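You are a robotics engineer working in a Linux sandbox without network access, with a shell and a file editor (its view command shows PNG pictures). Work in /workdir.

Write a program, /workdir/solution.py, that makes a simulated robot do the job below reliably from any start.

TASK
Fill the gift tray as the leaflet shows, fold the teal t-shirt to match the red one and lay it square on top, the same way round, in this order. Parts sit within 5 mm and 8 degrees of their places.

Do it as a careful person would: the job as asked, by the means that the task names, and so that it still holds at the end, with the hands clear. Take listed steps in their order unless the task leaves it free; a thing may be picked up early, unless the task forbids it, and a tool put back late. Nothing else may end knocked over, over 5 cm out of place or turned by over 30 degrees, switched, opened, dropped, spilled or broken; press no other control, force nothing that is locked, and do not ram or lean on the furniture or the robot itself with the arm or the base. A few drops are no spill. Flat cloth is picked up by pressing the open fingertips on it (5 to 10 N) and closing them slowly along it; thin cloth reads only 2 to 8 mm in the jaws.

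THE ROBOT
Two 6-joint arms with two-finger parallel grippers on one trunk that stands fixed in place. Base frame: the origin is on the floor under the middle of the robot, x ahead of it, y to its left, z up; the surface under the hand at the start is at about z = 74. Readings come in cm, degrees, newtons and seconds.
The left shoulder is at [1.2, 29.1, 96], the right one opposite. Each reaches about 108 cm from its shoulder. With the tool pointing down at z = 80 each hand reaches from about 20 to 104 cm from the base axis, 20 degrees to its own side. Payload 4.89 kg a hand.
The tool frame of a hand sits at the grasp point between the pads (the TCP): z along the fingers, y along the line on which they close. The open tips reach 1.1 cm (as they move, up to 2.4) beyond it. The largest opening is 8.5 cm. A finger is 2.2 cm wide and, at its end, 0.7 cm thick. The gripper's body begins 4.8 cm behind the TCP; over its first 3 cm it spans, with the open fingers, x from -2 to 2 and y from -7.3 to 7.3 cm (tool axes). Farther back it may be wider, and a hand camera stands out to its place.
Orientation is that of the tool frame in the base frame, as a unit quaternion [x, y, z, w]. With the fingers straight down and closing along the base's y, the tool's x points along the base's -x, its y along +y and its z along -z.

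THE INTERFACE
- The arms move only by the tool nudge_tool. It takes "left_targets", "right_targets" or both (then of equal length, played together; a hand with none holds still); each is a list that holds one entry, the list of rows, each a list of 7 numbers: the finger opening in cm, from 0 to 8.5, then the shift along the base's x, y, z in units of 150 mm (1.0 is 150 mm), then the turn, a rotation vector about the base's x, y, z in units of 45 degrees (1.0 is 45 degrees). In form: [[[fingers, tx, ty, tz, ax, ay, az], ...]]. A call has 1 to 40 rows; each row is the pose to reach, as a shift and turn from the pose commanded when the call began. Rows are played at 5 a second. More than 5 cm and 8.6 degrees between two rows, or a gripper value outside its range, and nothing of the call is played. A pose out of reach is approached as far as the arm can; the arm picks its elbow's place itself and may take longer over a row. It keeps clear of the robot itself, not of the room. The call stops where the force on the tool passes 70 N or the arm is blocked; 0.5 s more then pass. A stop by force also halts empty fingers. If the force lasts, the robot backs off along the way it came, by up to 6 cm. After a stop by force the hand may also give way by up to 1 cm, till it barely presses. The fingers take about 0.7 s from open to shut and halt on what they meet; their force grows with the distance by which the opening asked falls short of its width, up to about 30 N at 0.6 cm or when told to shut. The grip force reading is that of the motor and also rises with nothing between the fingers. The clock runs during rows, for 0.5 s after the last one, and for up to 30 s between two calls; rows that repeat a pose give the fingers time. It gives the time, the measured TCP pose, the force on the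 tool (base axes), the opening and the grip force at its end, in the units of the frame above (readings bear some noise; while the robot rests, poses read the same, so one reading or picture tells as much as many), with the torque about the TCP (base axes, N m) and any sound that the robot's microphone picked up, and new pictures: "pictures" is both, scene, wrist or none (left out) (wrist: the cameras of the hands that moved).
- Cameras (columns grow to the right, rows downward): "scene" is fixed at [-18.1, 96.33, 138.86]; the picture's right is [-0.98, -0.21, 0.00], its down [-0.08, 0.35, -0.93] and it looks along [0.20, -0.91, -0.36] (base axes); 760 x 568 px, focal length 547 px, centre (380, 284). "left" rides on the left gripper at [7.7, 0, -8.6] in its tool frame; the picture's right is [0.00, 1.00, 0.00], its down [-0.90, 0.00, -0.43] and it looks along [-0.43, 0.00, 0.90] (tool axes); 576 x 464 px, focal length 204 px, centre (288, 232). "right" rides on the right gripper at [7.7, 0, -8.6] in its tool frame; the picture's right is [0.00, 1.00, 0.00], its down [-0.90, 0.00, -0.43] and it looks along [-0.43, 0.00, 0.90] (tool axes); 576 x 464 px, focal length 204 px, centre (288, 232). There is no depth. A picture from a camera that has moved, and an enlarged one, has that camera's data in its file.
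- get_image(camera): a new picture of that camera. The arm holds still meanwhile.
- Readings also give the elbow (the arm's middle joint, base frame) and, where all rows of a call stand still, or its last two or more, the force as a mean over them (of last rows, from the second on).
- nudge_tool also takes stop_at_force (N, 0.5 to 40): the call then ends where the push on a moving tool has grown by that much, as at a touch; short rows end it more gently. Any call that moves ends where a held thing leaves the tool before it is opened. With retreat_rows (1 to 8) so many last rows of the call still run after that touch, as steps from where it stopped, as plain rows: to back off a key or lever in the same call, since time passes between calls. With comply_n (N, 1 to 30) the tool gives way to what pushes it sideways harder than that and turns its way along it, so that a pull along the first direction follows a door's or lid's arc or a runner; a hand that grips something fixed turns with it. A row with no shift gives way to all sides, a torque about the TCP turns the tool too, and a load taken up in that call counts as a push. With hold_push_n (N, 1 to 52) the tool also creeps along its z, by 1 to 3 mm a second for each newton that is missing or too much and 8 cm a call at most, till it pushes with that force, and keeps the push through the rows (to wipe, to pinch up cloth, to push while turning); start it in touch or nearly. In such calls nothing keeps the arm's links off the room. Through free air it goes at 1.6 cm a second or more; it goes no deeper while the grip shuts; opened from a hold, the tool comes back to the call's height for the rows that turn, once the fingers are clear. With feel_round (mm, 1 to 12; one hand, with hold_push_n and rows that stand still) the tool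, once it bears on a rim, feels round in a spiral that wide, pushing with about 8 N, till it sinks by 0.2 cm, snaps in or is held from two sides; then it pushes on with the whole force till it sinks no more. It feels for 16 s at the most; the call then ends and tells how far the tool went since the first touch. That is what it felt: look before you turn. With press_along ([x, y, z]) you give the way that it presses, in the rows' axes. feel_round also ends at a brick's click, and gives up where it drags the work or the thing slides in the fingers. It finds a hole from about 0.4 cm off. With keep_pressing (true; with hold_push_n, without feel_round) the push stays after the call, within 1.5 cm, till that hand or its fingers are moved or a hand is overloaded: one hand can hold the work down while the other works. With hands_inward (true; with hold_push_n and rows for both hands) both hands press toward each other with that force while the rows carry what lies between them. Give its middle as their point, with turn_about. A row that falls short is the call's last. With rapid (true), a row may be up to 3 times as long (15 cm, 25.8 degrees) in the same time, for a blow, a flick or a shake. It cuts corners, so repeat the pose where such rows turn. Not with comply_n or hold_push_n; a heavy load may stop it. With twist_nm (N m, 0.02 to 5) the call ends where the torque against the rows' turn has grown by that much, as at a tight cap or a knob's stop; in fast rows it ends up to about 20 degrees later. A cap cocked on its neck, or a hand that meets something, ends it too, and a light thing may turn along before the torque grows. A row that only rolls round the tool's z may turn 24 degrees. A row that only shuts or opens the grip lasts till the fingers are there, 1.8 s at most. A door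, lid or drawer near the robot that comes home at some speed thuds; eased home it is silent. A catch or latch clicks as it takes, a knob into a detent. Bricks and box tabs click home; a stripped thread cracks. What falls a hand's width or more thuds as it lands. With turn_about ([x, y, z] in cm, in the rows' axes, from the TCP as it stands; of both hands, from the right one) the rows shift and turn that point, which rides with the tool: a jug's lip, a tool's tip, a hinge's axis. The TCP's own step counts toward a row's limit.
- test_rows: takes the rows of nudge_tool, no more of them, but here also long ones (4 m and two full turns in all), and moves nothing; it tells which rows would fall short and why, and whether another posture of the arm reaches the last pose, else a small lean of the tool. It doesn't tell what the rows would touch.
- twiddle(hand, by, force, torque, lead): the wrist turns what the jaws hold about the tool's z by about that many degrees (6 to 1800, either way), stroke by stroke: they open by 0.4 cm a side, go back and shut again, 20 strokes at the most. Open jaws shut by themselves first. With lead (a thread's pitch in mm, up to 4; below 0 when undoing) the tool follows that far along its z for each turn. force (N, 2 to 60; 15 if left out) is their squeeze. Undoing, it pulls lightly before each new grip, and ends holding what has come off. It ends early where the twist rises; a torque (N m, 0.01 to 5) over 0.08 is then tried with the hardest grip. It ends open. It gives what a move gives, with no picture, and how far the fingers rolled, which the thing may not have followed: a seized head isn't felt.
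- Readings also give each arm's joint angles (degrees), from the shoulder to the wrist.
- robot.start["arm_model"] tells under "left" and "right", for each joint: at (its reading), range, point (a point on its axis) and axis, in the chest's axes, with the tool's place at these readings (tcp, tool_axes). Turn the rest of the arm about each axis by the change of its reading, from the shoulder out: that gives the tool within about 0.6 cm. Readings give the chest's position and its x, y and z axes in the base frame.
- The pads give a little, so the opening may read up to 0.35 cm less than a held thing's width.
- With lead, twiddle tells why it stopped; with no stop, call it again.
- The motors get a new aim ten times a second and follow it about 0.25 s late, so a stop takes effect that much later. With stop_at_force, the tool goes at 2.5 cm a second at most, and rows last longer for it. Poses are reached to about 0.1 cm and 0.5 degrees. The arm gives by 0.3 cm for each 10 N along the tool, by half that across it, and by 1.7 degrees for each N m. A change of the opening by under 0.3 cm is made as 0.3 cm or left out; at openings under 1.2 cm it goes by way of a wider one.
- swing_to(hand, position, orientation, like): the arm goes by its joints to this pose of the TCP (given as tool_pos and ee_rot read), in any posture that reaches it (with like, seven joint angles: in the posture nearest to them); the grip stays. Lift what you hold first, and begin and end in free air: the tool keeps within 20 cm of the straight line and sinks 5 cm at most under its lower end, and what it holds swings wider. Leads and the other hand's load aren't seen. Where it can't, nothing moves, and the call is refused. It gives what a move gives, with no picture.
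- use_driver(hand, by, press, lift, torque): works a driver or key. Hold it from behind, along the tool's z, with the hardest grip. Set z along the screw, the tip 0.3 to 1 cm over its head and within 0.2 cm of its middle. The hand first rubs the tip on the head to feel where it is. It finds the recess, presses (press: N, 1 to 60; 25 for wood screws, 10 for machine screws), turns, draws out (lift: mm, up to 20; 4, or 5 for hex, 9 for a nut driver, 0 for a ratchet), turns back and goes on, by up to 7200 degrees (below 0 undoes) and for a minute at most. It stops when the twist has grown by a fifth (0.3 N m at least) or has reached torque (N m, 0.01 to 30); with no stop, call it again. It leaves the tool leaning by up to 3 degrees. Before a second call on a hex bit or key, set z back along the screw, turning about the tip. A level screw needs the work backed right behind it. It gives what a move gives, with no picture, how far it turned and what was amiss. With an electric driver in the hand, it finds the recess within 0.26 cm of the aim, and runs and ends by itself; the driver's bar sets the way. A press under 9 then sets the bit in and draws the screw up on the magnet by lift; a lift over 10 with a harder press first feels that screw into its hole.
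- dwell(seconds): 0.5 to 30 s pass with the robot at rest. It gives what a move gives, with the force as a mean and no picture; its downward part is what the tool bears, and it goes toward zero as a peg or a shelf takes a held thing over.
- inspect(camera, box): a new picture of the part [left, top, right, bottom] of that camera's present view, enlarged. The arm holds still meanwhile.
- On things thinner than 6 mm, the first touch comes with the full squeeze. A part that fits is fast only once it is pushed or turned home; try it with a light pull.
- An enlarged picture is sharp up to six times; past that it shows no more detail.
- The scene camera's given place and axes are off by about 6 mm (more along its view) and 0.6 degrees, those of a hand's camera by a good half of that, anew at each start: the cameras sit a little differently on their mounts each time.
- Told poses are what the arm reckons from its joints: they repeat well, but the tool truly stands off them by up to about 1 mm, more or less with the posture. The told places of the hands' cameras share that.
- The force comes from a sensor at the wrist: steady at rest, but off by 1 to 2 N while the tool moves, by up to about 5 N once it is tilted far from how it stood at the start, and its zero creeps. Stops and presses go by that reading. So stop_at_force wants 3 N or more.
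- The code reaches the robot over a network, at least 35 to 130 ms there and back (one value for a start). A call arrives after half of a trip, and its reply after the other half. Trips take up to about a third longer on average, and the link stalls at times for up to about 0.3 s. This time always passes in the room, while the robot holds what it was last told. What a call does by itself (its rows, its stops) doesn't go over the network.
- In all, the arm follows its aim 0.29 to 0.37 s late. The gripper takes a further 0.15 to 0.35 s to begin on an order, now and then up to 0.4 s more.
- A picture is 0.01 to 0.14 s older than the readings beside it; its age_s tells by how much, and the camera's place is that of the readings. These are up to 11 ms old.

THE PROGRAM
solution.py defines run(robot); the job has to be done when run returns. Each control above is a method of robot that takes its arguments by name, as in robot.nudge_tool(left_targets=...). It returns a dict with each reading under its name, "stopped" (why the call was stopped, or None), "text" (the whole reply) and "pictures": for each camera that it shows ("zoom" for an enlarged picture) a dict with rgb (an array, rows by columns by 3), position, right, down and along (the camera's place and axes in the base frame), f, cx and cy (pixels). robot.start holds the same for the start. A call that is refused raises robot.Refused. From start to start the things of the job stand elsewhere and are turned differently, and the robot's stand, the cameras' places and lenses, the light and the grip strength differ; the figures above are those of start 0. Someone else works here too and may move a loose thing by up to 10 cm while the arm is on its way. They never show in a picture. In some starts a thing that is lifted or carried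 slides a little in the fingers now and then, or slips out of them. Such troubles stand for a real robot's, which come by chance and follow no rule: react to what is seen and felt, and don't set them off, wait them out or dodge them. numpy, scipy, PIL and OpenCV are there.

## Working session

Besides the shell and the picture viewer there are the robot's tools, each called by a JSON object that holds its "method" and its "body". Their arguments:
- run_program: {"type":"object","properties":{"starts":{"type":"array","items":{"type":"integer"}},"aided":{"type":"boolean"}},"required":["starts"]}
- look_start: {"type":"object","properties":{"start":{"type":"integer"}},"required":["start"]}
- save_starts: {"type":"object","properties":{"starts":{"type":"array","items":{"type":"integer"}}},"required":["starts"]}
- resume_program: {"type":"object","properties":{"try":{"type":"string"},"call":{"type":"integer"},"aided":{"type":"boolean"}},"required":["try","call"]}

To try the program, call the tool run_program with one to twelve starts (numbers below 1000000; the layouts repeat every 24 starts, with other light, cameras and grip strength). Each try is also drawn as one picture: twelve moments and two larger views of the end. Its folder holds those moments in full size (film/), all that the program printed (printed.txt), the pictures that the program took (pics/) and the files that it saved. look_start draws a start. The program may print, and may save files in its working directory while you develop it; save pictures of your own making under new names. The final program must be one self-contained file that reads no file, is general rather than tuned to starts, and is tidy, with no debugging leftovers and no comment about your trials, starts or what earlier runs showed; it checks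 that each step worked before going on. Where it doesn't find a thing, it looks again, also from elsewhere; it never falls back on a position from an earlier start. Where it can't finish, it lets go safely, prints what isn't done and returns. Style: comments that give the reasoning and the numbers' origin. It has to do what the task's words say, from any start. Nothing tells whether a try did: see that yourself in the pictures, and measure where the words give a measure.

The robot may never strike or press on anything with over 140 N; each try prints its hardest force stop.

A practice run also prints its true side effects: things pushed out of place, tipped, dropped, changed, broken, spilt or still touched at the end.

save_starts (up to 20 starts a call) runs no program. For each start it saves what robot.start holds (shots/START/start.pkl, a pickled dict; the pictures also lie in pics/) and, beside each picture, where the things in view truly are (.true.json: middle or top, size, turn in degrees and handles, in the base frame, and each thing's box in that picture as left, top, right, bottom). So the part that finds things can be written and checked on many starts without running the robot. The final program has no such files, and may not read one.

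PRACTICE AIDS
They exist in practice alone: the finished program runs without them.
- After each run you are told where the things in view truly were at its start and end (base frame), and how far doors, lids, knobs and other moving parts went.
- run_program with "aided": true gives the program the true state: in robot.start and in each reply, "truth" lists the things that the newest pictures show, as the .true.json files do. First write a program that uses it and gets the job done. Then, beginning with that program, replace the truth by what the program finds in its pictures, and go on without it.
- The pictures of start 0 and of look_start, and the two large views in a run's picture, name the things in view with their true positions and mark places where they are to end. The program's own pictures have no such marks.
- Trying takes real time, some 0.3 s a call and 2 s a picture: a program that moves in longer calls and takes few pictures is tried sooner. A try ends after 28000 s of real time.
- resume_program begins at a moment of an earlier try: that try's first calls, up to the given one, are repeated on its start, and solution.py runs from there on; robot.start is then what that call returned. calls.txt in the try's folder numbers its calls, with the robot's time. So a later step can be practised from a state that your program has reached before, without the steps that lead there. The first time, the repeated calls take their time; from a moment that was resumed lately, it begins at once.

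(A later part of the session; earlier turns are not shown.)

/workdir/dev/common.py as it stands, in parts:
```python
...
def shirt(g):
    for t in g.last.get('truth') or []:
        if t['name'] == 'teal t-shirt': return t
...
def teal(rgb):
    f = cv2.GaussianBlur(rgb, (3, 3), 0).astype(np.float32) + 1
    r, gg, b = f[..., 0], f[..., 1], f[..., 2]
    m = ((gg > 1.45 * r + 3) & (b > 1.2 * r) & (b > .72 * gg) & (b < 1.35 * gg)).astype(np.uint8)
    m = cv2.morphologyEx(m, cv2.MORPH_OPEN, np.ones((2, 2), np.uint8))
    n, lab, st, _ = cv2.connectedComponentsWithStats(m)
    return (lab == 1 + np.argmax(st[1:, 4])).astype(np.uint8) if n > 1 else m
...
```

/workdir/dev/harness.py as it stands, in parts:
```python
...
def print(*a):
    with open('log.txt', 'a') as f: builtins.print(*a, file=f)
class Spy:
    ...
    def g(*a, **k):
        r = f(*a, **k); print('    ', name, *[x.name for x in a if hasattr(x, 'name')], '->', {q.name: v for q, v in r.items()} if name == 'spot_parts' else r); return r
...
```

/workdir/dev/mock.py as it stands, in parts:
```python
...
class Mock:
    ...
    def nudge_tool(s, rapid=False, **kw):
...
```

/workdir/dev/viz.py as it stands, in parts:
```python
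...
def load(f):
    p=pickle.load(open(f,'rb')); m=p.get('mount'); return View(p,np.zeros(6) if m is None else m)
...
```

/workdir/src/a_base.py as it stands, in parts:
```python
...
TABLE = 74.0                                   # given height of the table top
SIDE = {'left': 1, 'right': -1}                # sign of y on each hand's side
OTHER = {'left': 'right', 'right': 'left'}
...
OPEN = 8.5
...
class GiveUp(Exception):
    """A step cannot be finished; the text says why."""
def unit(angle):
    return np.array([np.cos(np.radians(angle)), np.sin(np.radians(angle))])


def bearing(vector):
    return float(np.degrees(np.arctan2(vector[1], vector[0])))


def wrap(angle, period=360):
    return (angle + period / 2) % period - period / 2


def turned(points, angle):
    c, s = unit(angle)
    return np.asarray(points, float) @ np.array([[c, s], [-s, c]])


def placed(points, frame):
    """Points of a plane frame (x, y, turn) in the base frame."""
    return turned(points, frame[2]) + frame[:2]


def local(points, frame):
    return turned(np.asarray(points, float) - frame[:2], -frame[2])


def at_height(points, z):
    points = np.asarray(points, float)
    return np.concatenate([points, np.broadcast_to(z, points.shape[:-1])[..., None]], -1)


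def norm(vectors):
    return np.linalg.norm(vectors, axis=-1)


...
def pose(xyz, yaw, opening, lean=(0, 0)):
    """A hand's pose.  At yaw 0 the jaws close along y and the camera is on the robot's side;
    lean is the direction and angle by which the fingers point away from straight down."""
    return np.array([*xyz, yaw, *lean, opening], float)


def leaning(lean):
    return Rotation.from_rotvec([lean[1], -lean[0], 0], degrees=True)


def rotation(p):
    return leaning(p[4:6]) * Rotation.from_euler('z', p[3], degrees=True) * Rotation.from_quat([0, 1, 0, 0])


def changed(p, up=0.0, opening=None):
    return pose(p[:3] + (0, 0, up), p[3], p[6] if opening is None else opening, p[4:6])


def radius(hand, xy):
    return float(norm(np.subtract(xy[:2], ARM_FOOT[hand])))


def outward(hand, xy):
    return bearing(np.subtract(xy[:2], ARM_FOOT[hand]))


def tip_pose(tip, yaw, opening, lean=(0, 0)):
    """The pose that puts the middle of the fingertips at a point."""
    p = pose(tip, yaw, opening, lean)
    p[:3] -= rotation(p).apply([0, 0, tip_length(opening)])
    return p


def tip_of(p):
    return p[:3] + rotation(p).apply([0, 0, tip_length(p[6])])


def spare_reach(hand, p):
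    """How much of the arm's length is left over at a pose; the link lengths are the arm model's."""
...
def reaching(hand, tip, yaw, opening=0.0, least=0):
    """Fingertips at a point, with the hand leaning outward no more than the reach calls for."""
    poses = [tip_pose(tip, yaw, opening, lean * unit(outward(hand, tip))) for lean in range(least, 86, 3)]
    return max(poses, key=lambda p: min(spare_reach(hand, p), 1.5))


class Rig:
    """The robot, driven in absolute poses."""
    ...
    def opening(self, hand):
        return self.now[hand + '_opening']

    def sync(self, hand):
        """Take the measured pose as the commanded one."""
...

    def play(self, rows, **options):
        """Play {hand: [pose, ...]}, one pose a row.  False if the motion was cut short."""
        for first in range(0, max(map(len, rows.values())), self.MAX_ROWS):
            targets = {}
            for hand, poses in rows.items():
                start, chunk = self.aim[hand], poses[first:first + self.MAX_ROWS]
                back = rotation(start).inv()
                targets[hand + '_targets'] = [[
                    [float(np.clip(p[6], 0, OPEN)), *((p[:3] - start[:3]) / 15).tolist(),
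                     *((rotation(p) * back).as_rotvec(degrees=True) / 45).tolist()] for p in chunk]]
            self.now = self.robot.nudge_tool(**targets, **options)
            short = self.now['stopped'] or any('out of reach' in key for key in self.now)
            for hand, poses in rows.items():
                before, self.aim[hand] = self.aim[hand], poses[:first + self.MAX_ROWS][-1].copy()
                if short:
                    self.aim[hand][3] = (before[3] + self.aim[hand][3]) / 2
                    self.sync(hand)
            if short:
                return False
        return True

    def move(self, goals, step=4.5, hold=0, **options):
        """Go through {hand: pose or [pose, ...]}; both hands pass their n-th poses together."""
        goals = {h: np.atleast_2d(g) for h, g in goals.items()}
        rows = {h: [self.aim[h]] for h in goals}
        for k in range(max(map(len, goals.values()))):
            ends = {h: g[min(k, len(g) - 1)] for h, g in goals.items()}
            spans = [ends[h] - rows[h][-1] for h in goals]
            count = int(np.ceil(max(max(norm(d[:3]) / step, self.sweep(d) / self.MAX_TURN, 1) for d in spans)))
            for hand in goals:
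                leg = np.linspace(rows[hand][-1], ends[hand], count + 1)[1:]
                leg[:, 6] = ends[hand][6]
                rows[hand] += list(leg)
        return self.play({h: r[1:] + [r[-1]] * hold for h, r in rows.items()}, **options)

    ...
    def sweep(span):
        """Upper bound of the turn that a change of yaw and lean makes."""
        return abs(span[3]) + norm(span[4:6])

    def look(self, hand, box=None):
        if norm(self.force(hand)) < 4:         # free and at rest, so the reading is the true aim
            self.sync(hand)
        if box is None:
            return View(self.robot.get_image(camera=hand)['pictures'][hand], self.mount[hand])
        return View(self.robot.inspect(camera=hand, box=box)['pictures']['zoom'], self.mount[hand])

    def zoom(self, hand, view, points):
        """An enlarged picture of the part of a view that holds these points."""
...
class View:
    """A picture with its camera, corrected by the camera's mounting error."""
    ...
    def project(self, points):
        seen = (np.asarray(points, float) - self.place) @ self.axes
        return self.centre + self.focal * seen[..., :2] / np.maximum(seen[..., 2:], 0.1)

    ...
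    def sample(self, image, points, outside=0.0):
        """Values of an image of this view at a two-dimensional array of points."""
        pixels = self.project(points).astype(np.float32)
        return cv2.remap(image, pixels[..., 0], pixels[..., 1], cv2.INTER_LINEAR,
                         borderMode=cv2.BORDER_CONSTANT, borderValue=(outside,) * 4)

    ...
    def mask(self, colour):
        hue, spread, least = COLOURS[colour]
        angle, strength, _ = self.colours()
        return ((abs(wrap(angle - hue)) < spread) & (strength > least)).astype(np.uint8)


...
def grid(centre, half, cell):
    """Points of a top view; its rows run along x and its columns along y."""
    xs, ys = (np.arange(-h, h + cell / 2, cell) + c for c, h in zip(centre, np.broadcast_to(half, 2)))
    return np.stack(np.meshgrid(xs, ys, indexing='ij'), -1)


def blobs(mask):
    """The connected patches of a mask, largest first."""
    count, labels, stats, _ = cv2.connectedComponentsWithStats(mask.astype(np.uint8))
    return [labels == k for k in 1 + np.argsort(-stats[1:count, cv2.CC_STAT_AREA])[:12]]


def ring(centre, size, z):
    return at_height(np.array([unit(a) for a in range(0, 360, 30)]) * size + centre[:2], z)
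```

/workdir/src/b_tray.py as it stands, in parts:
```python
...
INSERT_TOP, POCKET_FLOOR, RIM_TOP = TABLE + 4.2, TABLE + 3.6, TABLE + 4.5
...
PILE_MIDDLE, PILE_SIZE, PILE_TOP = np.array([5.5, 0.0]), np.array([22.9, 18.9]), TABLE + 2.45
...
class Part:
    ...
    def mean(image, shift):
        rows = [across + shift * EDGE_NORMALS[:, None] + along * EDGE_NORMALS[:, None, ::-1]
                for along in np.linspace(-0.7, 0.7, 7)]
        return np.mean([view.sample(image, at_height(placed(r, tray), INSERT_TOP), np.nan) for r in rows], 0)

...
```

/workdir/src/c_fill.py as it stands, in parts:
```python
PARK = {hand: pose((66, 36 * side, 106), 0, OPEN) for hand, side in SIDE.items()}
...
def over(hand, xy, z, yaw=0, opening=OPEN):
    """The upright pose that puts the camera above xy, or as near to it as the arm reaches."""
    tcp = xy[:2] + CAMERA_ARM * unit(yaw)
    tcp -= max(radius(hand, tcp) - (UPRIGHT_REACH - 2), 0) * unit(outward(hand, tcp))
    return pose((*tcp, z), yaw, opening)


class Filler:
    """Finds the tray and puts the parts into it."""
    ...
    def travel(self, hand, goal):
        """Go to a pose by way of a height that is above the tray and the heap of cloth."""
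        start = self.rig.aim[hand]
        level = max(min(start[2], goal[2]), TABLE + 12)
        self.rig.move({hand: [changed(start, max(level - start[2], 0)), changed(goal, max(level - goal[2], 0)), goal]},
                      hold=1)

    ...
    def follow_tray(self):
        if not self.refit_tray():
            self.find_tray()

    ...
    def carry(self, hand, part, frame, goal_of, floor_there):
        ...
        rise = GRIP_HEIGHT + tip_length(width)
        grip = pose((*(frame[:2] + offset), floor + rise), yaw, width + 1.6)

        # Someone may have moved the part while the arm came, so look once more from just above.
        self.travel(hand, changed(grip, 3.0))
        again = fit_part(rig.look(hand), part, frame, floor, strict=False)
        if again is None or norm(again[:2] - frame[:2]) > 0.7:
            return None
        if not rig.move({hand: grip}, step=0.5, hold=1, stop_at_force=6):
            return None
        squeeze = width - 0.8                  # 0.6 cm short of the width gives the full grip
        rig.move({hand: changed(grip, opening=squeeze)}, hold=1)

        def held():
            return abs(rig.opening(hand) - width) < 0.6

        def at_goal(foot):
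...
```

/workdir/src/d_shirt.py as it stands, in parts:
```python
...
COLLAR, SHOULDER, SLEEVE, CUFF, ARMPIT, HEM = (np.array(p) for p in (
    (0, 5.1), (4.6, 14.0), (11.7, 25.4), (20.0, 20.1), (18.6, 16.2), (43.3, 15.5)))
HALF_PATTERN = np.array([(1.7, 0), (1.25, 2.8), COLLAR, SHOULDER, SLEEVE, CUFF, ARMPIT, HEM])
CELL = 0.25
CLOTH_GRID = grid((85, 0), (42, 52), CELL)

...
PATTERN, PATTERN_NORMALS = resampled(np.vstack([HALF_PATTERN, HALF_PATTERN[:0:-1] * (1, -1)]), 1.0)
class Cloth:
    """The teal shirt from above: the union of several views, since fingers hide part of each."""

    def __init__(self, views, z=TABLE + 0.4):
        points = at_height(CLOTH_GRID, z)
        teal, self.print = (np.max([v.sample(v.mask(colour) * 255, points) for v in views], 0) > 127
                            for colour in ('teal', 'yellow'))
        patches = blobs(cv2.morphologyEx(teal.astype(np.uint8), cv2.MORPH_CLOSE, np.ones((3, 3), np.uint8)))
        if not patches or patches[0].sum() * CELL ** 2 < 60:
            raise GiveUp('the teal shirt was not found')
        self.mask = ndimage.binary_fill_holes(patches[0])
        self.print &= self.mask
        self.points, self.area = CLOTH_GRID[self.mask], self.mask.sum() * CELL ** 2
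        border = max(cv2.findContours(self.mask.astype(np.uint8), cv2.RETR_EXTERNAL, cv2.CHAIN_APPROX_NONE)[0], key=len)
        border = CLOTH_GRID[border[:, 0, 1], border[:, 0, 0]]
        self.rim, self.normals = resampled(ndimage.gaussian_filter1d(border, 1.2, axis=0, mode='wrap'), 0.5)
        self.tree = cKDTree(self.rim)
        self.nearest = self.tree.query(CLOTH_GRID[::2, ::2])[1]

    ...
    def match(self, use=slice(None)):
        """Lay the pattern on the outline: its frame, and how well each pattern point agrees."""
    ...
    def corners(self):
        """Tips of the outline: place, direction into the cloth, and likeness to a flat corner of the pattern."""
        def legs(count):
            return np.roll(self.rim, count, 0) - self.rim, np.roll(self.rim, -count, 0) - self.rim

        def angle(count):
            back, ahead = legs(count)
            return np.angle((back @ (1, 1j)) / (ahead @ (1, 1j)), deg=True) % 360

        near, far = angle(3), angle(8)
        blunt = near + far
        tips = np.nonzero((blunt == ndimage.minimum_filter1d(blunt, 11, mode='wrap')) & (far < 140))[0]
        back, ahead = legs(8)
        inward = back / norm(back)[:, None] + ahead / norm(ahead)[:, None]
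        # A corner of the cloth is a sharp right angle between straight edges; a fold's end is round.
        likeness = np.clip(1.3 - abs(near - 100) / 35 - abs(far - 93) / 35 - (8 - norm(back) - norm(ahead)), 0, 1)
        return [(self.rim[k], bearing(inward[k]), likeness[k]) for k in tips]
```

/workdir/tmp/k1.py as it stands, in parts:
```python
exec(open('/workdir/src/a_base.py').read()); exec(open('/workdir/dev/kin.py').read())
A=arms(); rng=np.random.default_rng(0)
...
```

```bash
cd /workdir; python3 - <<'E'
s=open('src/a_base.py').read()
old=s[s.index("    def play(self, rows"):s.index("            short = self.now['stopped']")]
new='''    def targets(self, rows):
        """{hand: [pose, ...]} as the interface wants it: shifts and turns from the present aim."""
        def row(start, p):
            turn = (rotation(p) * rotation(start).inv()).as_rotvec(degrees=True)
            return [float(np.clip(p[6], 0, OPEN)), *((p[:3] - start[:3]) / 15).tolist(), *(turn / 45).tolist()]

        return {hand + '_targets': [[row(self.aim[hand], p) for p in poses]] for hand, poses in rows.items()}

    def can(self, rows):
        """Whether these poses are in reach with the arms clear of each other."""
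        return not any('fall short' in key for key in self.robot.test_rows(**self.targets(rows)))

    def play(self, rows, **options):
        """Play {hand: [pose, ...]}, one pose a row.  False if the motion was cut short."""
        for first in range(0, max(map(len, rows.values())), self.MAX_ROWS):
            chunk = {hand: poses[first:first + self.MAX_ROWS] for hand, poses in rows.items()}
            self.now = self.robot.nudge_tool(**self.targets(chunk), **options)
'''
s=s.replace(old,new)
s=s.replace('''    def move(self, goals, step=4.5, hold=0, **options):
        """Go through {hand: pose or [pose, ...]}; both hands pass their n-th poses together."""
        goals = {h: np.atleast_2d(g) for h, g in goals.items()}''','''    def move(self, goals, step=4.5, hold=0, **options):
        """Go through {hand: pose or [pose, ...]}; both hands pass their n-th poses together."""
        goals = {h: np.atleast_2d(g) for h, g in goals.items()}
        most = self.MAX_TURN * (3 if options.get('rapid') else 1)''')
s=s.replace("self.sweep(d) / self.MAX_TURN, 1)","self.sweep(d) / most, 1)")
open('src/a_base.py','w').write(s)

s=open('src/d_shirt.py').read()
s=s.replace("CLOTH_GRID = grid((85, 0), (42, 52), CELL)","CLOTH_GRID = grid((85, -15), (42, 65), CELL)\nPRINT = np.array([14.0, 0.0])                  # the yellow sun, which is on the front only\nFINGER_ROWS = 0.12                             # fingers hide the picture from here down (in focal lengths)")
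old=s[s.index('    """The teal shirt from above'):s.index("        if not patches or patches[0].sum() * CELL")]
new='''    """The teal shirt from above.  Later views only add what the fingers or the frame hide in the first."""

    def __init__(self, views, z=TABLE + 0.4):
        points = at_height(CLOTH_GRID, z)
        teal, self.print, known = np.zeros((3, *points.shape[:2]), bool)
        for view in views:
            teal |= ~known & (view.sample(view.mask('teal') * 255, points) > 127)
            self.print |= ~known & (view.sample(view.mask('yellow') * 255, points) > 127)
            clear = np.zeros(view.rgb.shape[:2], np.uint8)
            clear[2:int(view.centre[1] + FINGER_ROWS * view.focal), 2:-2] = 1
            known |= view.sample(clear, points) > 0
        teal |= ndimage.binary_dilation(self.print, iterations=2) & ndimage.binary_closing(teal | self.print, iterations=4) \\
            & ndimage.binary_dilation(teal, iterations=16) & (CLOTH_GRID[..., 1] > -36)
        patches = blobs(cv2.morphologyEx(teal.astype(np.uint8), cv2.MORPH_CLOSE, np.ones((3, 3), np.uint8)))
'''
s=s.replace(old,new)
s=s.replace("tips = np.nonzero((blunt == ndimage.minimum_filter1d(blunt, 11, mode='wrap')) & (far < 140))[0]","tips = np.nonzero((blunt == ndimage.minimum_filter1d(blunt, 11, mode='wrap')) & (far < max(140, far.min() + 20)))[0]")
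s+='''
    def box(self, near):
        """The frame and size of the rectangle round the cloth, with its x axis near this direction."""
        turn = near + wrap(cv2.minAreaRect(self.rim.astype(np.float32))[2] - near, 90)
        # The least rectangle leans on single bumps, so its turn is refined on the straight sides.
        slants = wrap(np.degrees(np.arctan2(self.normals[:, 1], self.normals[:, 0])) - turn, 90)
        turn += np.mean(slants[abs(slants) < 12])
        points = turned(self.rim, -turn)
        return np.array([*turned((points.min(0) + points.max(0)) / 2, turn), turn]), np.ptp(points, axis=0)

    def edge(self, frame, axis, sign, lanes):
        """How far the cloth reaches along an axis of a frame, in 2 cm wide lanes across that axis."""
        points = local(self.points, frame)
        return np.array([sign * np.max(sign * points[abs(points[:, 1 - axis] - lane) < 1, axis], initial=-99)
                         for lane in lanes])
'''
open('src/d_shirt.py','w').write(s)
E
cat > src/e_fold.py <<'E'


# ------------------------------------------------------------------ handling the shirt

class Setback(Exception):
    """A move with the cloth went wrong; the work goes on from whatever lies there."""


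BITE, HOLD = 4.5, 3.4          # the jaws' opening for a pinch, and how far in from the edge they then hold
WIDTH = 18.6                   # aimed at; a little under the red shirt's, since folds are round
SHIRT_Y = 3.0                  # the shirt is folded here, where both arms reach all of it
OPT = dict(tilt=10, fling=0, wipe=1, shake=1, near_lean=30)


def peek(folder, name):
    pass


class Grip:
    """A pinch at a corner or on an edge.  The hand leans only across its jaws, so that both
    fingertips touch; the inner finger stays put while the outer one pushes the edge up to it."""

    def __init__(self, hand, point, inward, yaw, lean):
        self.hand, self.yaw, self.lean = hand, yaw, lean * unit(yaw)
        self.closing = unit(yaw + 90) * (unit(yaw + 90) @ unit(inward))
        self.point = point + 2.0 * unit(inward) + (HOLD - 2.0) * self.closing
        # 0.2 cm under the table top makes the arm press with 7 N; a leaning finger is 1.1 cm lower at its edge.
        self.z = TABLE - 0.2 + 1.1 * np.sin(np.radians(abs(lean)))

    def at(self, opening, up=0.0):
        return tip_pose((*(self.point - self.closing * opening / 2), self.z + up), self.yaw, opening, self.lean)

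    @classmethod
    def choices(cls, hand, point, inward, closing, turn=0, least_lean=0):
        """The pinches in reach, best first: closing as wanted, leaning little, and leaving the
        wrist room for a later turn."""
        found, out = [], outward(hand, point)
        for yaw in wrap(closing + 90 + np.arange(0, 360, 15) - out) + out:
            sign = 1 if abs(yaw - out) < 90 else -1
            # Beyond 40 degrees the camera would touch the table.
            grips = ((lean, cls(hand, point, inward, yaw, sign * lean)) for lean in range(least_lean, 41, 5))
            lean, grip = next(((lean, g) for lean, g in grips
                               if min(spare_reach(hand, g.at(BITE, up)) for up in (0, 6)) > 0.5), (0, None))
            if grip and abs(yaw - out) < 150 and abs(yaw + turn) < 175:
                found.append((abs(wrap(yaw + 90 - closing, 180)) / 45 + lean / 60 + abs(yaw - out) / 400, grip))
        return [grip for _, grip in sorted(found, key=lambda item: item[0])]


class Folder:
    """Spreads the teal shirt, folds it and lays it on the red one."""

    def __init__(self, rig, filler):
        self.rig, self.filler, self.edge = rig, filler, filler.table_edge
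        self.random = np.random.default_rng(0)

    # ---- single moves

    def scan(self, z=TABLE + 0.4):
        views = []
        for place in ((83, -6, 107), (82, -20, 112)):
            lean = (0, 0) if not views else (14, 0)
            self.rig.move({'left': PARK['left'], 'right': reaching('right', place, 0, OPEN, lean[0])})
            views.append(self.rig.look('right'))
        return Cloth(views, z)

    def carry(self, goals, holding=None, **options):
        """Move with cloth in the fingers, and see that it is still there."""
        arrived = self.rig.move(goals, **options)
        if any(self.rig.opening(hand) < 0.06 for hand in holding or goals):
            raise Setback('the cloth slipped out')
        if not arrived and 'stop_at_force' not in options:
            raise Setback('a move was cut short')
        return arrived

    def feasible(self, *grips):
        return self.rig.can({g.hand: [g.at(BITE, 7), g.at(BITE)] for g in grips})

    def pinch(self, *grips):
        if not self.rig.move({g.hand: [g.at(BITE, up) for up in (7, 1, 0)] for g in grips}):
            raise Setback('the way to the cloth was blocked')
        self.carry({g.hand: [g.at(opening, 0.02 * k) for k, opening in enumerate((3, 1.5, 0, 0, 0))] for g in grips})

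    def release(self, ways):
        """Let go and wipe off: the piece that stood in the jaws is pushed over the way it should lie."""
        def path(hand):
            p, way = self.rig.aim[hand], unit(ways[hand]) * OPT['wipe']
            return [tip_pose(tip_of(p) + (*(way * ahead), up), p[3], 3.0, p[4:6])
                    for ahead, up in ((0, 0.1), (0.1, 0.2), (0.2, 0.3), (2.5, 0.3), (4.5, 1), (4.5, 8))]

        self.rig.move({hand: path(hand) for hand in ways})

    def let_go(self):
        """After a setback: put down whatever is still held, well inside the table."""
        rig = self.rig
        for hand in SIDE:
            rig.sync(hand)
            rig.move({hand: changed(rig.aim[hand], max(TABLE + 12 - rig.aim[hand][2], 0))})
        for hand, side in SIDE.items():
            if rig.aim[hand][6] == 0 and rig.opening(hand) > 0.06:
                high = max(tip_of(rig.aim[hand])[2], TABLE + 40)
                rig.move({hand: [reaching(hand, (self.edge + 18, 12 * side, z), 0) for z in (high, TABLE + 10)]})
            rig.move({hand: changed(rig.aim[hand], opening=OPEN)}, hold=1)
            rig.move({hand: [changed(rig.aim[hand], 6), PARK[hand]]})

    def tips(self):
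        return {hand: tip_of(self.rig.aim[hand]) for hand in SIDE}

    def stretch(self, places, yaws):
        """Lift the cloth between both hands and draw them apart till it is taut; returns their distance."""
        rig, tips = self.rig, self.tips()
        middle, line = (places['left'] + places['right']) / 2, places['left'] - places['right']
        line, gap = line / norm(line), norm(tips['left'] - tips['right'])

        def apart(distance):
            return {h: reaching(h, middle + SIDE[h] * line * distance / 2, yaws[h], least=45) for h in SIDE}

        gap = max(min(gap, norm(places['left'] - places['right'])) - 1.5, 20)
        self.carry({h: [reaching(h, tips[h] + (-2, 0, 6), rig.aim[h][3], least=int(norm(rig.aim[h][4:6]))), goal]
                    for h, goal in apart(gap).items()})
        if self.carry(apart(62), step=1, stop_at_force=3.5):     # no two points of the shirt are 57 cm apart
            raise Setback('the cloth never came taut')
        tips = self.tips()
        return norm(tips['left'] - tips['right']) - 1.0          # the stop comes about 1 cm late

    def drape(self, ends, heights, yaws, lean):
        """Swing the hanging cloth out and draw it back onto the table, so that it trails flat."""
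        far = self.edge + 41

        def at(hand, x, z, least=45):
            return reaching(hand, (x, ends[hand][1], z), yaws[hand], least=least)

        if OPT['fling']:
            self.carry({h: at(h, far - 30, heights[h] + 2) for h in SIDE})
            self.carry({h: [at(h, far - 17, heights[h] + 2), at(h, far - 4, heights[h] + 1), at(h, far - 1, heights[h] - 3),
                            at(h, far - 3, heights[h] - 12), at(h, far - 9, heights[h] - 20)] for h in SIDE}, step=14.9, rapid=True)
            self.carry({h: at(h, *ends[h][::2], lean) for h in SIDE})
        else:
            self.carry({h: [at(h, far, heights[h] + 1), at(h, far - 8, heights[h] - 5), at(h, *ends[h][::2], lean)]
                        for h in SIDE}, step=4.8)

    def fold_over(self, feet, across, yaws, leans, end_height, arch=0.7):
        """Swing the held flap over: each hand goes to the mirror image of its hold in the fold line.
        feet are the points of that line nearest to the hands, across is the way they move."""
        tips, paths = self.tips(), {}
        for hand, foot in feet.items():
            start, length = self.rig.aim[hand], norm(tips[hand][:2] - foot)
            paths[hand] = []
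            for share in (0.2, 0.4, 0.6, 0.8, 1):
                ahead, up = length * unit(180 - 180 * share) * (1, arch)
                tip = (*(foot + ahead * unit(across)), up + np.interp(share, (0, 0.4), (tips[hand][2], end_height)))
                yaw, lean = start[3] + share * (yaws[hand] - start[3]), start[4:6] + share * (leans[hand] - start[4:6])
                extra = (tip_pose(tip, yaw, 0, lean + more * unit(outward(hand, tip))) for more in range(0, 41, 3))
                paths[hand].append(max(extra, key=lambda p: min(spare_reach(hand, p), 0.5)))
        self.carry(paths, step=4)
        peek(self, 'folded')
        self.release({hand: across for hand in feet})

    # ---- from the heap to a flat shirt

    def lowest_corner(self, hand):
        """Let the cloth hang from one hand and trail it onto the table, so that its lowest point,
        a corner, lies free for the other hand."""
        rig, other, side = self.rig, OTHER[hand], SIDE[hand]
        x = self.edge + 17
        top = reaching(hand, (x, -8 * side, TABLE + 62), outward(hand, (x, -8 * side)), least=60)
        lift = tip_of(rig.aim[hand]) + (-3, 0, 12)
        away = changed(rig.aim[other], 3, OPEN)
        self.carry({hand: [reaching(hand, lift, rig.aim[hand][3]), top], other: [away, PARK[other]]}, [hand], step=4.8)
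        if OPT['shake']:
            self.carry({hand: [changed(top, up) for up in (-12, -12, 0, 0, -12, -12, 0, 0)]}, step=13, rapid=True)
        trail = [reaching(hand, (x, y * side, TABLE + z), 0, least=30) for y, z in ((-8, 54), (30, 20))]
        self.carry({hand: trail, other: [PARK[other], pose((x + 5, -14 * side, 104), 0, OPEN)]}, [hand], step=4.8)
        cloth = Cloth([rig.look(other)])
        ends = sorted((c for c in cloth.corners() if side * c[0][1] < 24), key=lambda c: side * c[0][1] - 3 * c[2])
        for point, inward, _ in ends[:2]:
            for grip in Grip.choices(other, point, inward, inward)[:6]:
                if self.feasible(grip):
                    return self.pinch(grip)
        raise Setback('the trailing corner is out of reach')

    def shake_out(self, cloth, changes):
        """Hold the shirt by two opposite corners and lay it down; then its outline can be told."""
        middle = cloth.points.mean(0)
        corners = sorted(cloth.corners(), key=lambda c: -(c[2] + norm(c[0] - middle) / 40 + 0.3 * self.random.random()))
        grips = (grip for point, inward, _ in corners if point[0] > self.edge + 0.5
                 for hand in sorted(SIDE, key=lambda h: radius(h, point))[:1]
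                 for grip in Grip.choices(hand, point, inward, inward)[:1])
        grip = next(grips, None)
        if grip is None:
            raise GiveUp('the teal shirt is out of reach')
        self.pinch(grip)
        hand = grip.hand
        for _ in range(changes):
            self.lowest_corner(hand)
            hand = OTHER[hand]
        yaws = {h: 30 * side for h, side in SIDE.items()}
        gap = self.stretch({h: np.array([self.edge + 25, 26 * side, TABLE + 40]) for h, side in SIDE.items()}, yaws)
        peek(self, 'taut')
        self.lay_plainly(gap, yaws)

    def lay_plainly(self, gap, yaws):
        ends = {h: np.array([self.edge + 4, side * gap / 2, TABLE + 1.5]) for h, side in SIDE.items()}
        self.drape(ends, {h: TABLE + 36 for h in SIDE}, yaws, 0)
        self.release({h: 120 * side for h, side in SIDE.items()})

    def side_grips(self, cloth):
        """Pinches at one side's sleeve tip and hem corner, if the outline shows both: (sleeve, hem)."""
        frame, fit = cloth.match()
        if fit.sum() < 55:                     # wrong matches of crumpled shapes stay under 45
            return None
        corners, pairs = cloth.corners(), []
        for side in (1, -1):
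            pair = []
            for corner, inward in ((SLEEVE, -77), (HEM, -135)):
                point, inward = placed(corner * (1, side), frame), frame[2] + side * inward
                clean = fit[norm(PATTERN - corner * (1, side)) < 4].mean()
                tip = min(corners, key=lambda c: norm(c[0] - point))
                if clean > 0.75:
                    pair.append((point, inward, 1))
                elif norm(tip[0] - point) < 6 and abs(wrap(tip[1] - inward)) < 70:
                    pair.append((*tip[:2], 0.5 - norm(tip[0] - point) / 12))
            if len(pair) == 2 and min(p[0][0] for p in pair) > self.edge - 0.5:
                pairs.append(pair)
        for pair in sorted(pairs, key=lambda p: -p[0][2] - p[1][2]):
            for hands in sorted((('left', 'right'), ('right', 'left')),
                                key=lambda h: SIDE[h[0]] * (pair[1][0][1] - pair[0][0][1])):
                turn = wrap(90 - bearing((pair[0][0] - pair[1][0]) * SIDE[hands[0]]))
                options = [Grip.choices(h, *p[:2], frame[2] + 90, turn)[:3] for h, p in zip(hands, pair)]
                for grips in zip(*options) if abs(turn) < 110 else ():
                    if self.feasible(*grips):
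                        return grips
        return None

    def lay_by_side(self, sleeve, hem):
        """Lay the shirt flat, lengthwise in front of the robot, and fold the held side in without
        letting go.  Returns whether it lies face down."""
        rig, neck = self.rig, SIDE[sleeve.hand]
        self.pinch(sleeve, hem)
        turn = wrap(90 - bearing((sleeve.point - hem.point) * neck)) + 17 * neck
        yaws = {g.hand: 90 * np.sign(g.yaw + turn or 1) for g in (sleeve, hem)}
        # In the shirt's frame the holds are HOLD inside the tip, and diagonally inside the hem's corner.
        holds = {sleeve.hand: SLEEVE + (0.5, -3.3), hem.hand: HEM + (-1.4, -2.4)}
        frame = np.array([self.edge + 0.5 + WIDTH / 2, SHIRT_Y + neck * HEM[0] / 2, -90 * neck])
        ends = {h: np.array([*placed(p * (1, -neck), frame), TABLE + 3]) for h, p in holds.items()}
        span = norm(holds[sleeve.hand] - holds[hem.hand])
        rise = span * np.sin(np.radians(OPT['tilt']))
        heights = {sleeve.hand: TABLE + 48, hem.hand: TABLE + 48 - rise}
        gap = self.stretch({h: np.array([self.edge + 24, ends[h][1], heights[h] + 2]) for h in SIDE}, yaws)
        print('gap', gap, span)
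        peek(self, 'taut')
        if abs(gap - span) > 5:                # these were not the corners they seemed to be
            self.lay_plainly(gap, yaws)
            return False
        ends[hem.hand][1] -= neck * (gap - span)
        self.drape(ends, heights, yaws, 27)
        view = rig.look(sleeve.hand)
        spots = at_height(grid(placed(PRINT, frame), 9, 0.25), TABLE + 0.4)
        yellow = (view.sample(view.mask('yellow'), spots) > 0).sum() * 0.25 ** 2
        print('yellow', yellow)
        peek(self, 'draped')
        feet = {h: np.array([frame[0] - WIDTH / 2, ends[h][1]]) for h in SIDE}
        self.fold_over(feet, 0, yaws, {h: np.zeros(2) for h in SIDE}, TABLE + 1.3)
        return yellow < 4

    def near_fold(self, cloth):
        """For a flat shirt with one side folded in: its frame, the open side's sign and the fold's
        distance from the middle line as a straight line's two coefficients.  Else None."""
        frame, fit = cloth.match()
        side = 1 if fit[PATTERN[:, 1] > 12].sum() > fit[PATTERN[:, 1] < -12].sum() else -1
        lanes = np.arange(6, 42, 2.5)
        reach = -side * cloth.edge(frame, 1, -side, lanes)
        line = np.polyfit(lanes, reach, 1)
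        flat = fit[side * PATTERN[:, 1] > -5].mean()
        print('near_fold', frame, side, flat, np.polyval(line, (3, 43)), reach)
        if (flat > 0.8 and abs(np.polyval(line, (3, 43)) - WIDTH / 2).max() < 1.9
                and abs(np.polyval(line, lanes) - reach).max() < 1):
            return frame, side, line
        return None

    def lay_out(self):
        """Work until the shirt lies flat and face down with the near side folded in."""
        face_down = False
        for _ in range(OPT.get('rounds', 12)):
            cloth = self.scan()
            found = face_down and self.near_fold(cloth)
            if found:
                return found
            grips, face_down = self.side_grips(cloth), False
            try:
                if grips:
                    face_down = self.lay_by_side(*grips)
                else:
                    # From a heap the first hold is no corner, so it takes one more change of hands.
                    self.shake_out(cloth, 2 if cloth.area < 450 else 1)
            except Setback as setback:
                print(setback)
                self.let_go()
        raise GiveUp('the teal shirt could not be spread out')

    # ---- folding

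    def fold_far_side(self, frame, side, line):
        """Fold the open side in, parallel to the first fold."""
        width = (WIDTH + 2 * np.polyval(line, 5)) / 2      # halfway to having the collar dead in the middle
        ends = placed([(x, side * (width - np.polyval(line, x))) for x in (0, 43)], frame)
        along = (ends[1] - ends[0]) / norm(ends[1] - ends[0])
        across = bearing(along) - 90 * side
        corners = [(placed(c * (1, side), frame), frame[2] + side * inward) for c, inward in ((SLEEVE, -77), (HEM, -135))]
        corners.sort(key=lambda c: -c[0][1])
        options = [Grip.choices(hand, *corner, across)[:4] for hand, corner in zip(SIDE, corners)]
        grips = next((pair for pair in zip(*options) if self.feasible(*pair)), None)
        if grips is None:
            raise Setback('the far side is out of reach')
        self.pinch(*grips)
        feet = {g.hand: ends[0] + along * ((g.point - ends[0]) @ along) for g in grips}
        yaws = {g.hand: g.yaw + wrap(across + 90 - g.yaw, 180) for g in grips}
        self.fold_over(feet, across, yaws, {h: np.zeros(2) for h in SIDE}, TABLE + 1.5)

    def fold_in_half(self, down):
        """Bring the hem up to the collar; down is the direction from the collar to the hem."""
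        cloth = self.scan(TABLE + 0.6)
        frame, size = cloth.box(down)
        print('strip', frame, size, cloth.area / size.prod())
        if abs(size[0] - HEM[0]) > 3 or abs(size[1] - PILE_SIZE[1]) > 3 or cloth.area < 0.85 * size.prod():
            raise Setback('the side folds are not neat')
        # The hands are 12 cm apart, one behind the other, so the nearer one leans out of the way.
        lanes = sorted((-6, 6), key=lambda y: placed((0, y), frame)[0])
        near = 'right' if frame[1] > 0 else 'left'
        grips = []
        for hand, lane, least in ((near, lanes[0], OPT['near_lean']), (OTHER[near], lanes[1], 0)):
            point = placed((cloth.edge(frame, 0, 1, [lane])[0], lane), frame)
            grips += Grip.choices(hand, point, frame[2] + 180, frame[2], least_lean=least)[:1]
        if len(grips) < 2 or not self.feasible(*grips):
            raise Setback('the hem is out of reach')
        self.pinch(*grips)
        # The hem is to end level with the dip of the neck, so that one pinch there takes both.
        feet = {g.hand: placed((HALF_PATTERN[0, 0] / 2, local(g.point, frame)[1]), frame) for g in grips}
        self.fold_over(feet, frame[2] + 180, {g.hand: g.yaw for g in grips},
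                       {g.hand: g.lean * (g.hand == near) for g in grips}, TABLE + 1.8, 0.8)
        return frame[2]

    def put_in_tray(self, down):
        """Lift the face-down parcel by its open end and turn it over onto the red shirt."""
        rig = self.rig
        self.filler.follow_tray()
        cloth = self.scan(TABLE + 0.9)
        frame, size = cloth.box(down)
        print('parcel', frame, size, cloth.area / size.prod())
        if abs(size - PILE_SIZE).max() > 3.5 or cloth.area < 0.8 * size.prod():
            raise Setback('the last fold is not neat')
        point = placed((cloth.edge(frame, 0, -1, [0])[0], 0), frame)
        turn = wrap(self.filler.tray[2] - frame[2])
        grip = Grip.choices('right', point, frame[2], frame[2], turn)[0]
        length = size[0] / 2 - local(grip.point, frame)[0]
        self.pinch(grip)
        fold, yaw = placed((size[0] / 2 - 1.5, 0), frame), grip.yaw + turn
        rise = [reaching('right', (*(fold - length * unit(a)[0] * unit(frame[2])), TABLE + 1 + length * unit(a)[1]), grip.yaw)
                for a in (20, 45, 70)]
        high = RIM_TOP + 4 + length
        self.carry({'right': rise + [reaching('right', (*fold, high), grip.yaw)]}, step=3.5)
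        peek(self, 'hanging')
        tray = self.filler.tray
        end = PILE_MIDDLE[0] + size[0] / 2 - length
        foot = end - size[0] + 2 * length - length
        foot, end = PILE_MIDDLE[0] - size[0] / 2 + 1.2, PILE_MIDDLE[0] - size[0] / 2 + length

        def above(x, z):
            return reaching('right', (*placed((x, 0), tray), z), yaw)

        self.carry({'right': above(foot, high)}, step=3.5, hold=3)
        peek(self, 'above')
        arc = [above(foot + (end - foot) * unit(a)[0], PILE_TOP + 1.6 + (length - 2.2) * unit(a)[1]) for a in (90, 75, 55, 35, 15, 0)]
        self.carry({'right': arc}, step=3)
        peek(self, 'placed')
        self.release({'right': tray[2]})

    def look_in_tray(self):
        tray = self.filler.tray
        self.filler.travel('right', over('right', placed(PILE_MIDDLE, tray), 104))
        view = self.rig.look('right')
        self.rig.zoom('right', view, ring(placed(PILE_MIDDLE, tray), 16, PILE_TOP))
        cloth = Cloth([view], PILE_TOP + 0.9)
        frame, size = cloth.box(tray[2])
        print('in tray', local(frame[:2], tray) - PILE_MIDDLE, frame[2] - tray[2], size, cloth.area / size.prod(), cloth.print.sum() * CELL ** 2)

    def fold(self):
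        frame, side, line = self.lay_out()
        self.fold_far_side(frame, side, line)
        self.put_in_tray(self.fold_in_half(frame[2]))
        self.look_in_tray()
E
```

```text
(no output)
```

```bash
cd /workdir; python3 - <<'E'
s=open('src/d_shirt.py').read()
old=s[s.index("        teal |= ndimage.binary_dilation(self.print"):s.index("        if not patches or patches[0].sum() * CELL")]
s=s.replace(old,"        patches = blobs(cv2.morphologyEx((teal | self.print).astype(np.uint8), cv2.MORPH_CLOSE, np.ones((3, 3), np.uint8)))\n")
open('src/d_shirt.py','w').write(s)
s=open('src/e_fold.py').read()
s=s.replace('''        end = PILE_MIDDLE[0] + size[0] / 2 - length
        foot = end - size[0] + 2 * length - length
''','')
s=s.replace('''        for place in ((83, -6, 107), (82, -20, 112)):
            lean = (0, 0) if not views else (14, 0)
            self.rig.move({'left': PARK['left'], 'right': reaching('right', place, 0, OPEN, lean[0])})
''','''        for ahead, y, height, lean in ((17, -3, 33, 0), (21, -10, 36, 15)):
            self.rig.move({'left': PARK['left'],
                           'right': reaching('right', (self.edge + ahead, y, TABLE + height), 0, OPEN, lean)})
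''')
open('src/e_fold.py','w').write(s)
E
cat > dev/mock2.py <<'E'
"""Dry run of the cloth code: rows are checked, pictures are drawn from scripted outlines."""
import sys, pickle, glob, traceback
src = ''.join(open(f).read() for f in sorted(glob.glob('/workdir/src/*.py')))
exec(src); np.set_printoptions(precision=1, suppress=True, linewidth=200)
FULL = np.vstack([HALF_PATTERN, HALF_PATTERN[:0:-1] * (1, -1)])
def recorded(s, pat='*_end*_*.pkl'):
    V = [View(pickle.load(open(f, 'rb')), np.zeros(6)) for f in sorted(glob.glob(f'/workdir/runs/011_start{s}/' + pat))[::-1]]
    return Cloth(V).rim
class Mock:
    class Refused(Exception): pass
    def __init__(s):
        s.p = {h: PARK[h][:3].copy() for h in SIDE}; s.R = {h: rotation(PARK[h]) for h in SIDE}; s.o = {h: 8.5 for h in SIDE}; s.t = 0
        s.start = s.read(); s.scene = lambda who: []; s.span = 52
    def read(s, **k):
        o = dict(t=s.t, stopped=None, text='', pictures={})
        for h in SIDE: o.update({h + '_tool_pos': s.p[h].tolist(), h + '_ee_rot': s.R[h].as_quat().tolist(), h + '_ft_force': [0, 0, 0], h + '_opening': max(s.o[h], .3), h + '_grip_force': 0})
        return dict(o, **k)
    def spare(s, h, p, R):
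        along = R.apply([0, 0, 1]); lean = unit(bearing(along)) * np.degrees(np.arccos(np.clip(-along[2], -1, 1)))
        yaw = bearing((leaning(lean).inv() * R).apply([-1, 0, 0]))
        return spare_reach(h, pose(p, yaw, 0, lean)), wrap(yaw - outward(h, p))
    def test_rows(s, **k):
        for h in SIDE:
            for r in k.get(h + '_targets', [[]])[0]:
                if s.spare(h, s.p[h] + 15 * np.array(r[1:4]), Rotation.from_rotvec(np.array(r[4:]) * 45, degrees=True) * s.R[h])[0] < 0: return {'would fall short': 1}
        return {}
    def nudge_tool(s, rapid=False, stop_at_force=None, **k):
        hs = [h for h in SIDE if h + '_targets' in k]; n = {len(k[h + '_targets'][0]) for h in hs}; assert len(n) == 1 and max(n) <= 40
        p0, R0 = dict(s.p), dict(s.R); who = [f.name for f in traceback.extract_stack()][-5:-2]; stop = None; worst = 99; near = 99; low = 999
        for i in range(max(n)):
            for h in hs:
                r = k[h + '_targets'][0][i]; p = p0[h] + 15 * np.array(r[1:4]); R = Rotation.from_rotvec(np.array(r[4:]) * 45, degrees=True) * R0[h]
                m = 3 if rapid else 1
                assert norm(p - s.p[h]) <= 5 * m and np.degrees((R * s.R[h].inv()).magnitude()) <= 8.6 * m, (who, i, norm(p - s.p[h]))
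                s.p[h], s.R[h], s.o[h] = p, R, r[0]; sp, tw = s.spare(h, p, R); worst = min(worst, sp)
                if abs(tw) > 160: print('  TWIST', who, h, tw)
                low = min(low, (p + R.apply([7.7, 0, -8.6]))[2] - 74)
            s.t += .2; near = min(near, norm(s.p['left'] - s.p['right']))
            if stop_at_force and norm(s.p['left'] - s.p['right']) > s.span + 1: stop = 'force'; break
        s.t += .6
        if VERB or worst < 0 or low < 4: print('  SHORT' if worst < 0 else '  ', f't{s.t:.0f}', who, f'rows {i + 1} spare {worst:.1f} near {near:.0f} cam {low:.0f}', *[s.p[h] for h in hs])
        return s.read(stopped=stop)
    def get_image(s, camera):
        R = s.R[camera]; pic = dict(position=s.p[camera] + R.apply([7.7, 0, -8.6]), right=R.apply([0, 1, 0]), down=R.apply([-.9026, 0, -.4305]), along=R.apply([-.4305, 0, .9026]), f=204, cx=288, cy=232, rgb=np.full((464, 576, 3), 170, np.uint8))
        v = View(pic, np.zeros(6))
        for poly in s.scene([f.name for f in traceback.extract_stack()]): cv2.fillPoly(pic['rgb'], [np.rint(v.project(at_height(poly, 74.3)) * 16).astype(np.int32)], (25, 105, 105), shift=4)
        return dict(pictures={camera: pic, 'zoom': pic})
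    def inspect(s, camera, box): return s.get_image(camera)
def rect(frame, x0, x1, y): return placed([(x0, -y), (x1, -y), (x1, y), (x0, y)], frame)
def trial(state, edge):
    m = Mock(); rig = Rig(m); f = Filler(rig); f.table_edge = edge; f.tray = np.array([edge + 24.2, -63, 0]); f.follow_tray = lambda: None
    fo = Folder(rig, f); S = dict(state='heap', n=0)
    def wrapf(name, before=None, after=None):
        g = getattr(fo, name)
        def w(*a):
            if VERB: print(name)
            before and before(*a); r = g(*a); after and after(*a); return r
        setattr(fo, name, w)
    def side(sl, hem): m.span = 32.5; S['neck'] = SIDE[sl.hand]; S['state'] = 'near'; print('   side', sl.hand, sl.point, round(sl.yaw), sl.lean, hem.point, round(hem.yaw), hem.lean)
    wrapf('lay_by_side', side); wrapf('shake_out', None, lambda *a: S.update(state='diag'))
    def scene(who):
        if 'lowest_corner' in who:
            sd = 1 if m.o['left'] == 0 else -1; return [np.array([(edge + 17, -5 * sd), (edge + 22, 2 * sd), (edge + 22, 30 * sd), (edge + 12, 30 * sd), (edge + 13, 0)])]
        if S['state'] == 'heap': return [recorded(state, '*heap_*.pkl')]
        if S['state'] == 'diag': return [recorded(state) + (edge - 62, 0)]
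        n = S['neck']; fr = np.array([edge + 10.2, 3 + n * 21.6, -90 * n + 2])
        if 'look_in_tray' in who: return [rect(f.tray, -5.5, 16.5, 9.3)]
        if 'put_in_tray' in who: return [rect(fr, 0, 22.3, 9.4)]
        if 'fold_in_half' in who: return [rect(fr, 0, 43.3, 9.4)]
        return [placed(np.c_[FULL[:, 0], n * np.maximum(n * FULL[:, 1], -9.5)], fr)]
    m.scene = scene; OPT['rounds'] = 4
    try: fo.fold()
    except (GiveUp, Setback) as e: print('ENDED', e)
    print('== state', state, edge, 't', round(m.t))
VERB = '-v' in sys.argv
for a in sys.argv[1:]:
    if '=' in a: OPT[a.split('=')[0]] = int(a.split('=')[1])
for st in [int(a) for a in sys.argv[1:] if a.isdigit()]:
    for edge in (64.5, 59.7)[:1 if VERB else 2]: trial(st, edge)
E
python3 dev/mock2.py 21 -v
```

```text
   t2 ['lay_out', 'scan', 'move'] rows 9 spare 2.2 near 42 cam 41 [ 66.  36. 106.] [ 81.4  -3.1 108.2]
   t3 ['lay_out', 'scan', 'move'] rows 2 spare 3.4 near 46 cam 41 [ 66.  36. 106.] [ 85.2 -10.1 111.1]
shake_out
   t6 ['shake_out', 'pinch', 'move'] rows 12 spare 1.0 near 53 cam 6 [104.9 -27.6  76.3]
   t8 ['pinch', 'carry', 'move'] rows 5 spare 1.7 near 78 cam 6 [103.2 -26.1  76.6]
   t12 ['lowest_corner', 'carry', 'move'] rows 16 spare 1.6 near 44 cam 11 [ 66.  36. 106.] [ 79.7   6.8 137.2]
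   t14 ['lowest_corner', 'carry', 'move'] rows 8 spare 6.0 near 38 cam 49 [ 79.7   6.8 137.2]
   t18 ['lowest_corner', 'carry', 'move'] rows 18 spare 0.8 near 37 cam 26 [ 86.5  14.  104. ] [ 80.3 -30.2  96.1]
   t21 ['lowest_corner', 'pinch', 'move'] rows 9 spare 2.3 near 36 cam 11 [81.6  3.4 76. ]
   t22 ['pinch', 'carry', 'move'] rows 5 spare 6.8 near 37 cam 11 [81.4  1.1 76.3]
   t26 ['lowest_corner', 'carry', 'move'] rows 14 spare 6.0 near 31 cam 15 [ 79.7  -6.8 137.2] [ 66. -36. 106.]
   t28 ['lowest_corner', 'carry', 'move'] rows 8 spare 6.0 near 38 cam 49 [ 79.7  -6.8 137.2]
   t32 ['lowest_corner', 'carry', 'move'] rows 18 spare 0.8 near 37 cam 26 [80.3 30.2 96.1] [ 86.5 -14.  104. ]
   t34 ['lowest_corner', 'pinch', 'move'] rows 9 spare 2.3 near 36 cam 11 [81.5 -3.4 76. ]
   t36 ['pinch', 'carry', 'move'] rows 5 spare 6.8 near 37 cam 11 [81.4 -1.2 76.3]
   t39 ['stretch', 'carry', 'move'] rows 12 spare 7.5 near 35 cam 14 [ 87.8  18.3 115.7] [ 87.8 -18.3 115.7]
   t41 ['stretch', 'carry', 'move'] rows 9 spare 15.2 near 39 cam 44 [ 87.8  27.2 115.7] [ 87.8 -27.2 115.7]
   t45 ['drape', 'carry', 'move'] rows 16 spare 3.3 near 53 cam 13 [68.5 26.4 78. ] [ 68.5 -26.4  78. ]
   t47 ['lay_plainly', 'release', 'move'] rows 7 spare 28.3 near 53 cam 13 [66.2 30.3 85.9] [ 66.2 -30.3  85.9]
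   t50 ['lay_out', 'scan', 'move'] rows 9 spare 2.2 near 42 cam 23 [ 66.  36. 106.] [ 81.4  -3.1 108.2]
   t51 ['lay_out', 'scan', 'move'] rows 2 spare 3.4 near 46 cam 41 [ 66.  36. 106.] [ 85.2 -10.1 111.1]
lay_by_side
   side left [ 97.4 -12.1] -31 [ 34.3 -20.5] [ 68.7 -25.6] 44 [0. 0.]
   t55 ['lay_by_side', 'pinch', 'move'] rows 17 spare 0.8 near 27 cam 4 [ 96.1 -11.5  76.2] [ 69.1 -26.   76. ]
   t56 ['pinch', 'carry', 'move'] rows 5 spare 0.9 near 31 cam 4 [ 96.  -11.3  76.5] [ 68.7 -25.6  76.3]
   t60 ['stretch', 'carry', 'move'] rows 18 spare 2.1 near 26 cam 7 [ 86.9  12.3 125.6] [ 86.8 -17.  120.5]
   t61 ['stretch', 'carry', 'move'] rows 2 spare 9.4 near 32 cam 51 [ 86.9  14.2 125.9] [ 86.8 -18.9 120.1]
gap 31.603987225963834 31.03369136922
   t66 ['drape', 'carry', 'move'] rows 20 spare 2.1 near 32 cam 11 [51.3 13.  79.2] [ 60.2 -18.3  79.2]
yellow 0.0
   t69 ['fold_over', 'carry', 'move'] rows 11 spare 14.9 near 31 cam 12 [77.8 12.4 77.8] [ 68.8 -17.8  77.8]
   t71 ['fold_over', 'release', 'move'] rows 7 spare 9.6 near 32 cam 12 [82.3 12.4 85.7] [ 73.3 -17.8  85.7]
   t74 ['lay_out', 'scan', 'move'] rows 12 spare 2.2 near 32 cam 22 [ 66.  36. 106.] [ 81.4  -3.1 108.2]
   t75 ['lay_out', 'scan', 'move'] rows 2 spare 3.4 near 46 cam 41 [ 66.  36. 106.] [ 85.2 -10.1 111.1]
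near_fold [ 74.6  24.6 -88. ] 1 1.0 [9.4 9.5] [9.4 9.5 9.3 9.4 9.4 9.3 9.4 9.5 9.6 9.4 9.5 9.4 9.4 9.5 9.6]
   t79 ['fold_far_side', 'pinch', 'move'] rows 16 spare 1.4 near 32 cam 6 [99.  14.6 76.3] [ 90.8 -16.8  76. ]
   t80 ['pinch', 'carry', 'move'] rows 5 spare 2.3 near 32 cam 6 [96.8 14.  76.6] [ 89.2 -16.8  76.3]
   t83 ['fold_over', 'carry', 'move'] rows 10 spare 4.3 near 31 cam 10 [71.5 12.  78. ] [ 81.3 -17.1  78. ]
   t85 ['fold_over', 'release', 'move'] rows 7 spare 13.2 near 31 cam 13 [67.  11.9 85.9] [ 76.8 -17.2  85.9]
   t88 ['fold_in_half', 'scan', 'move'] rows 12 spare 2.2 near 32 cam 22 [ 66.  36. 106.] [ 81.4  -3.1 108.2]
   t89 ['fold_in_half', 'scan', 'move'] rows 2 spare 3.4 near 46 cam 41 [ 66.  36. 106.] [ 85.2 -10.1 111.1]
strip [ 75.4   2.9 -87.9] [43.1 18.9] 0.9961697796499226
   t93 ['fold_in_half', 'pinch', 'move'] rows 17 spare 0.7 near 11 cam 6 [ 81.6 -17.2  76.2] [ 69.1 -17.7  76.3]
   t94 ['pinch', 'carry', 'move'] rows 5 spare 1.7 near 13 cam 6 [ 81.5 -14.9  76.5] [ 68.9 -15.4  76.6]
   t98 ['fold_over', 'carry', 'move'] rows 15 spare 3.0 near 13 cam 8 [80.8 19.4 78.2] [67.6 19.  77.9]
   t100 ['fold_over', 'release', 'move'] rows 7 spare 10.0 near 13 cam 8 [80.7 23.9 86.2] [67.5 23.5 85.9]
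   t102 ['put_in_tray', 'scan', 'move'] rows 9 spare 2.2 near 11 cam 18 [ 66.  36. 106.] [ 81.4  -3.1 108.2]
   t103 ['put_in_tray', 'scan', 'move'] rows 2 spare 3.4 near 46 cam 41 [ 66.  36. 106.] [ 85.2 -10.1 111.1]
parcel [ 75.   13.1 -87.6] [22.2 18.7] 0.9948601451272453
   t107 ['put_in_tray', 'pinch', 'move'] rows 13 spare 0.8 near 27 cam 9 [74.2 23.1 76.2]
   t108 ['pinch', 'carry', 'move'] rows 5 spare 1.9 near 34 cam 9 [74.3 20.9 76.5]
   t111 ['put_in_tray', 'carry', 'move'] rows 13 spare 2.7 near 26 cam 12 [ 75.5   3.5 103.8]
   t117 ['put_in_tray', 'carry', 'move'] rows 23 spare 4.2 near 37 cam 38 [ 84.3 -63.  103.8]
   t120 ['put_in_tray', 'carry', 'move'] rows 13 spare 1.7 near 99 cam 15 [101.2 -62.8  80.4]
  SHORT t122 ['put_in_tray', 'release', 'move'] rows 7 spare -3.1 near 99 cam 15 [105.7 -62.8  88.3]
  SHORT t126 ['look_in_tray', 'travel', 'move'] rows 17 spare -3.1 near 99 cam 23 [ 92.  -60.8 104. ]
in tray [-0.8  0.2] -0.12164988622833392 [20.3 17.1] 1.019251117082113 0.0
== state 21 64.5 t 126
```

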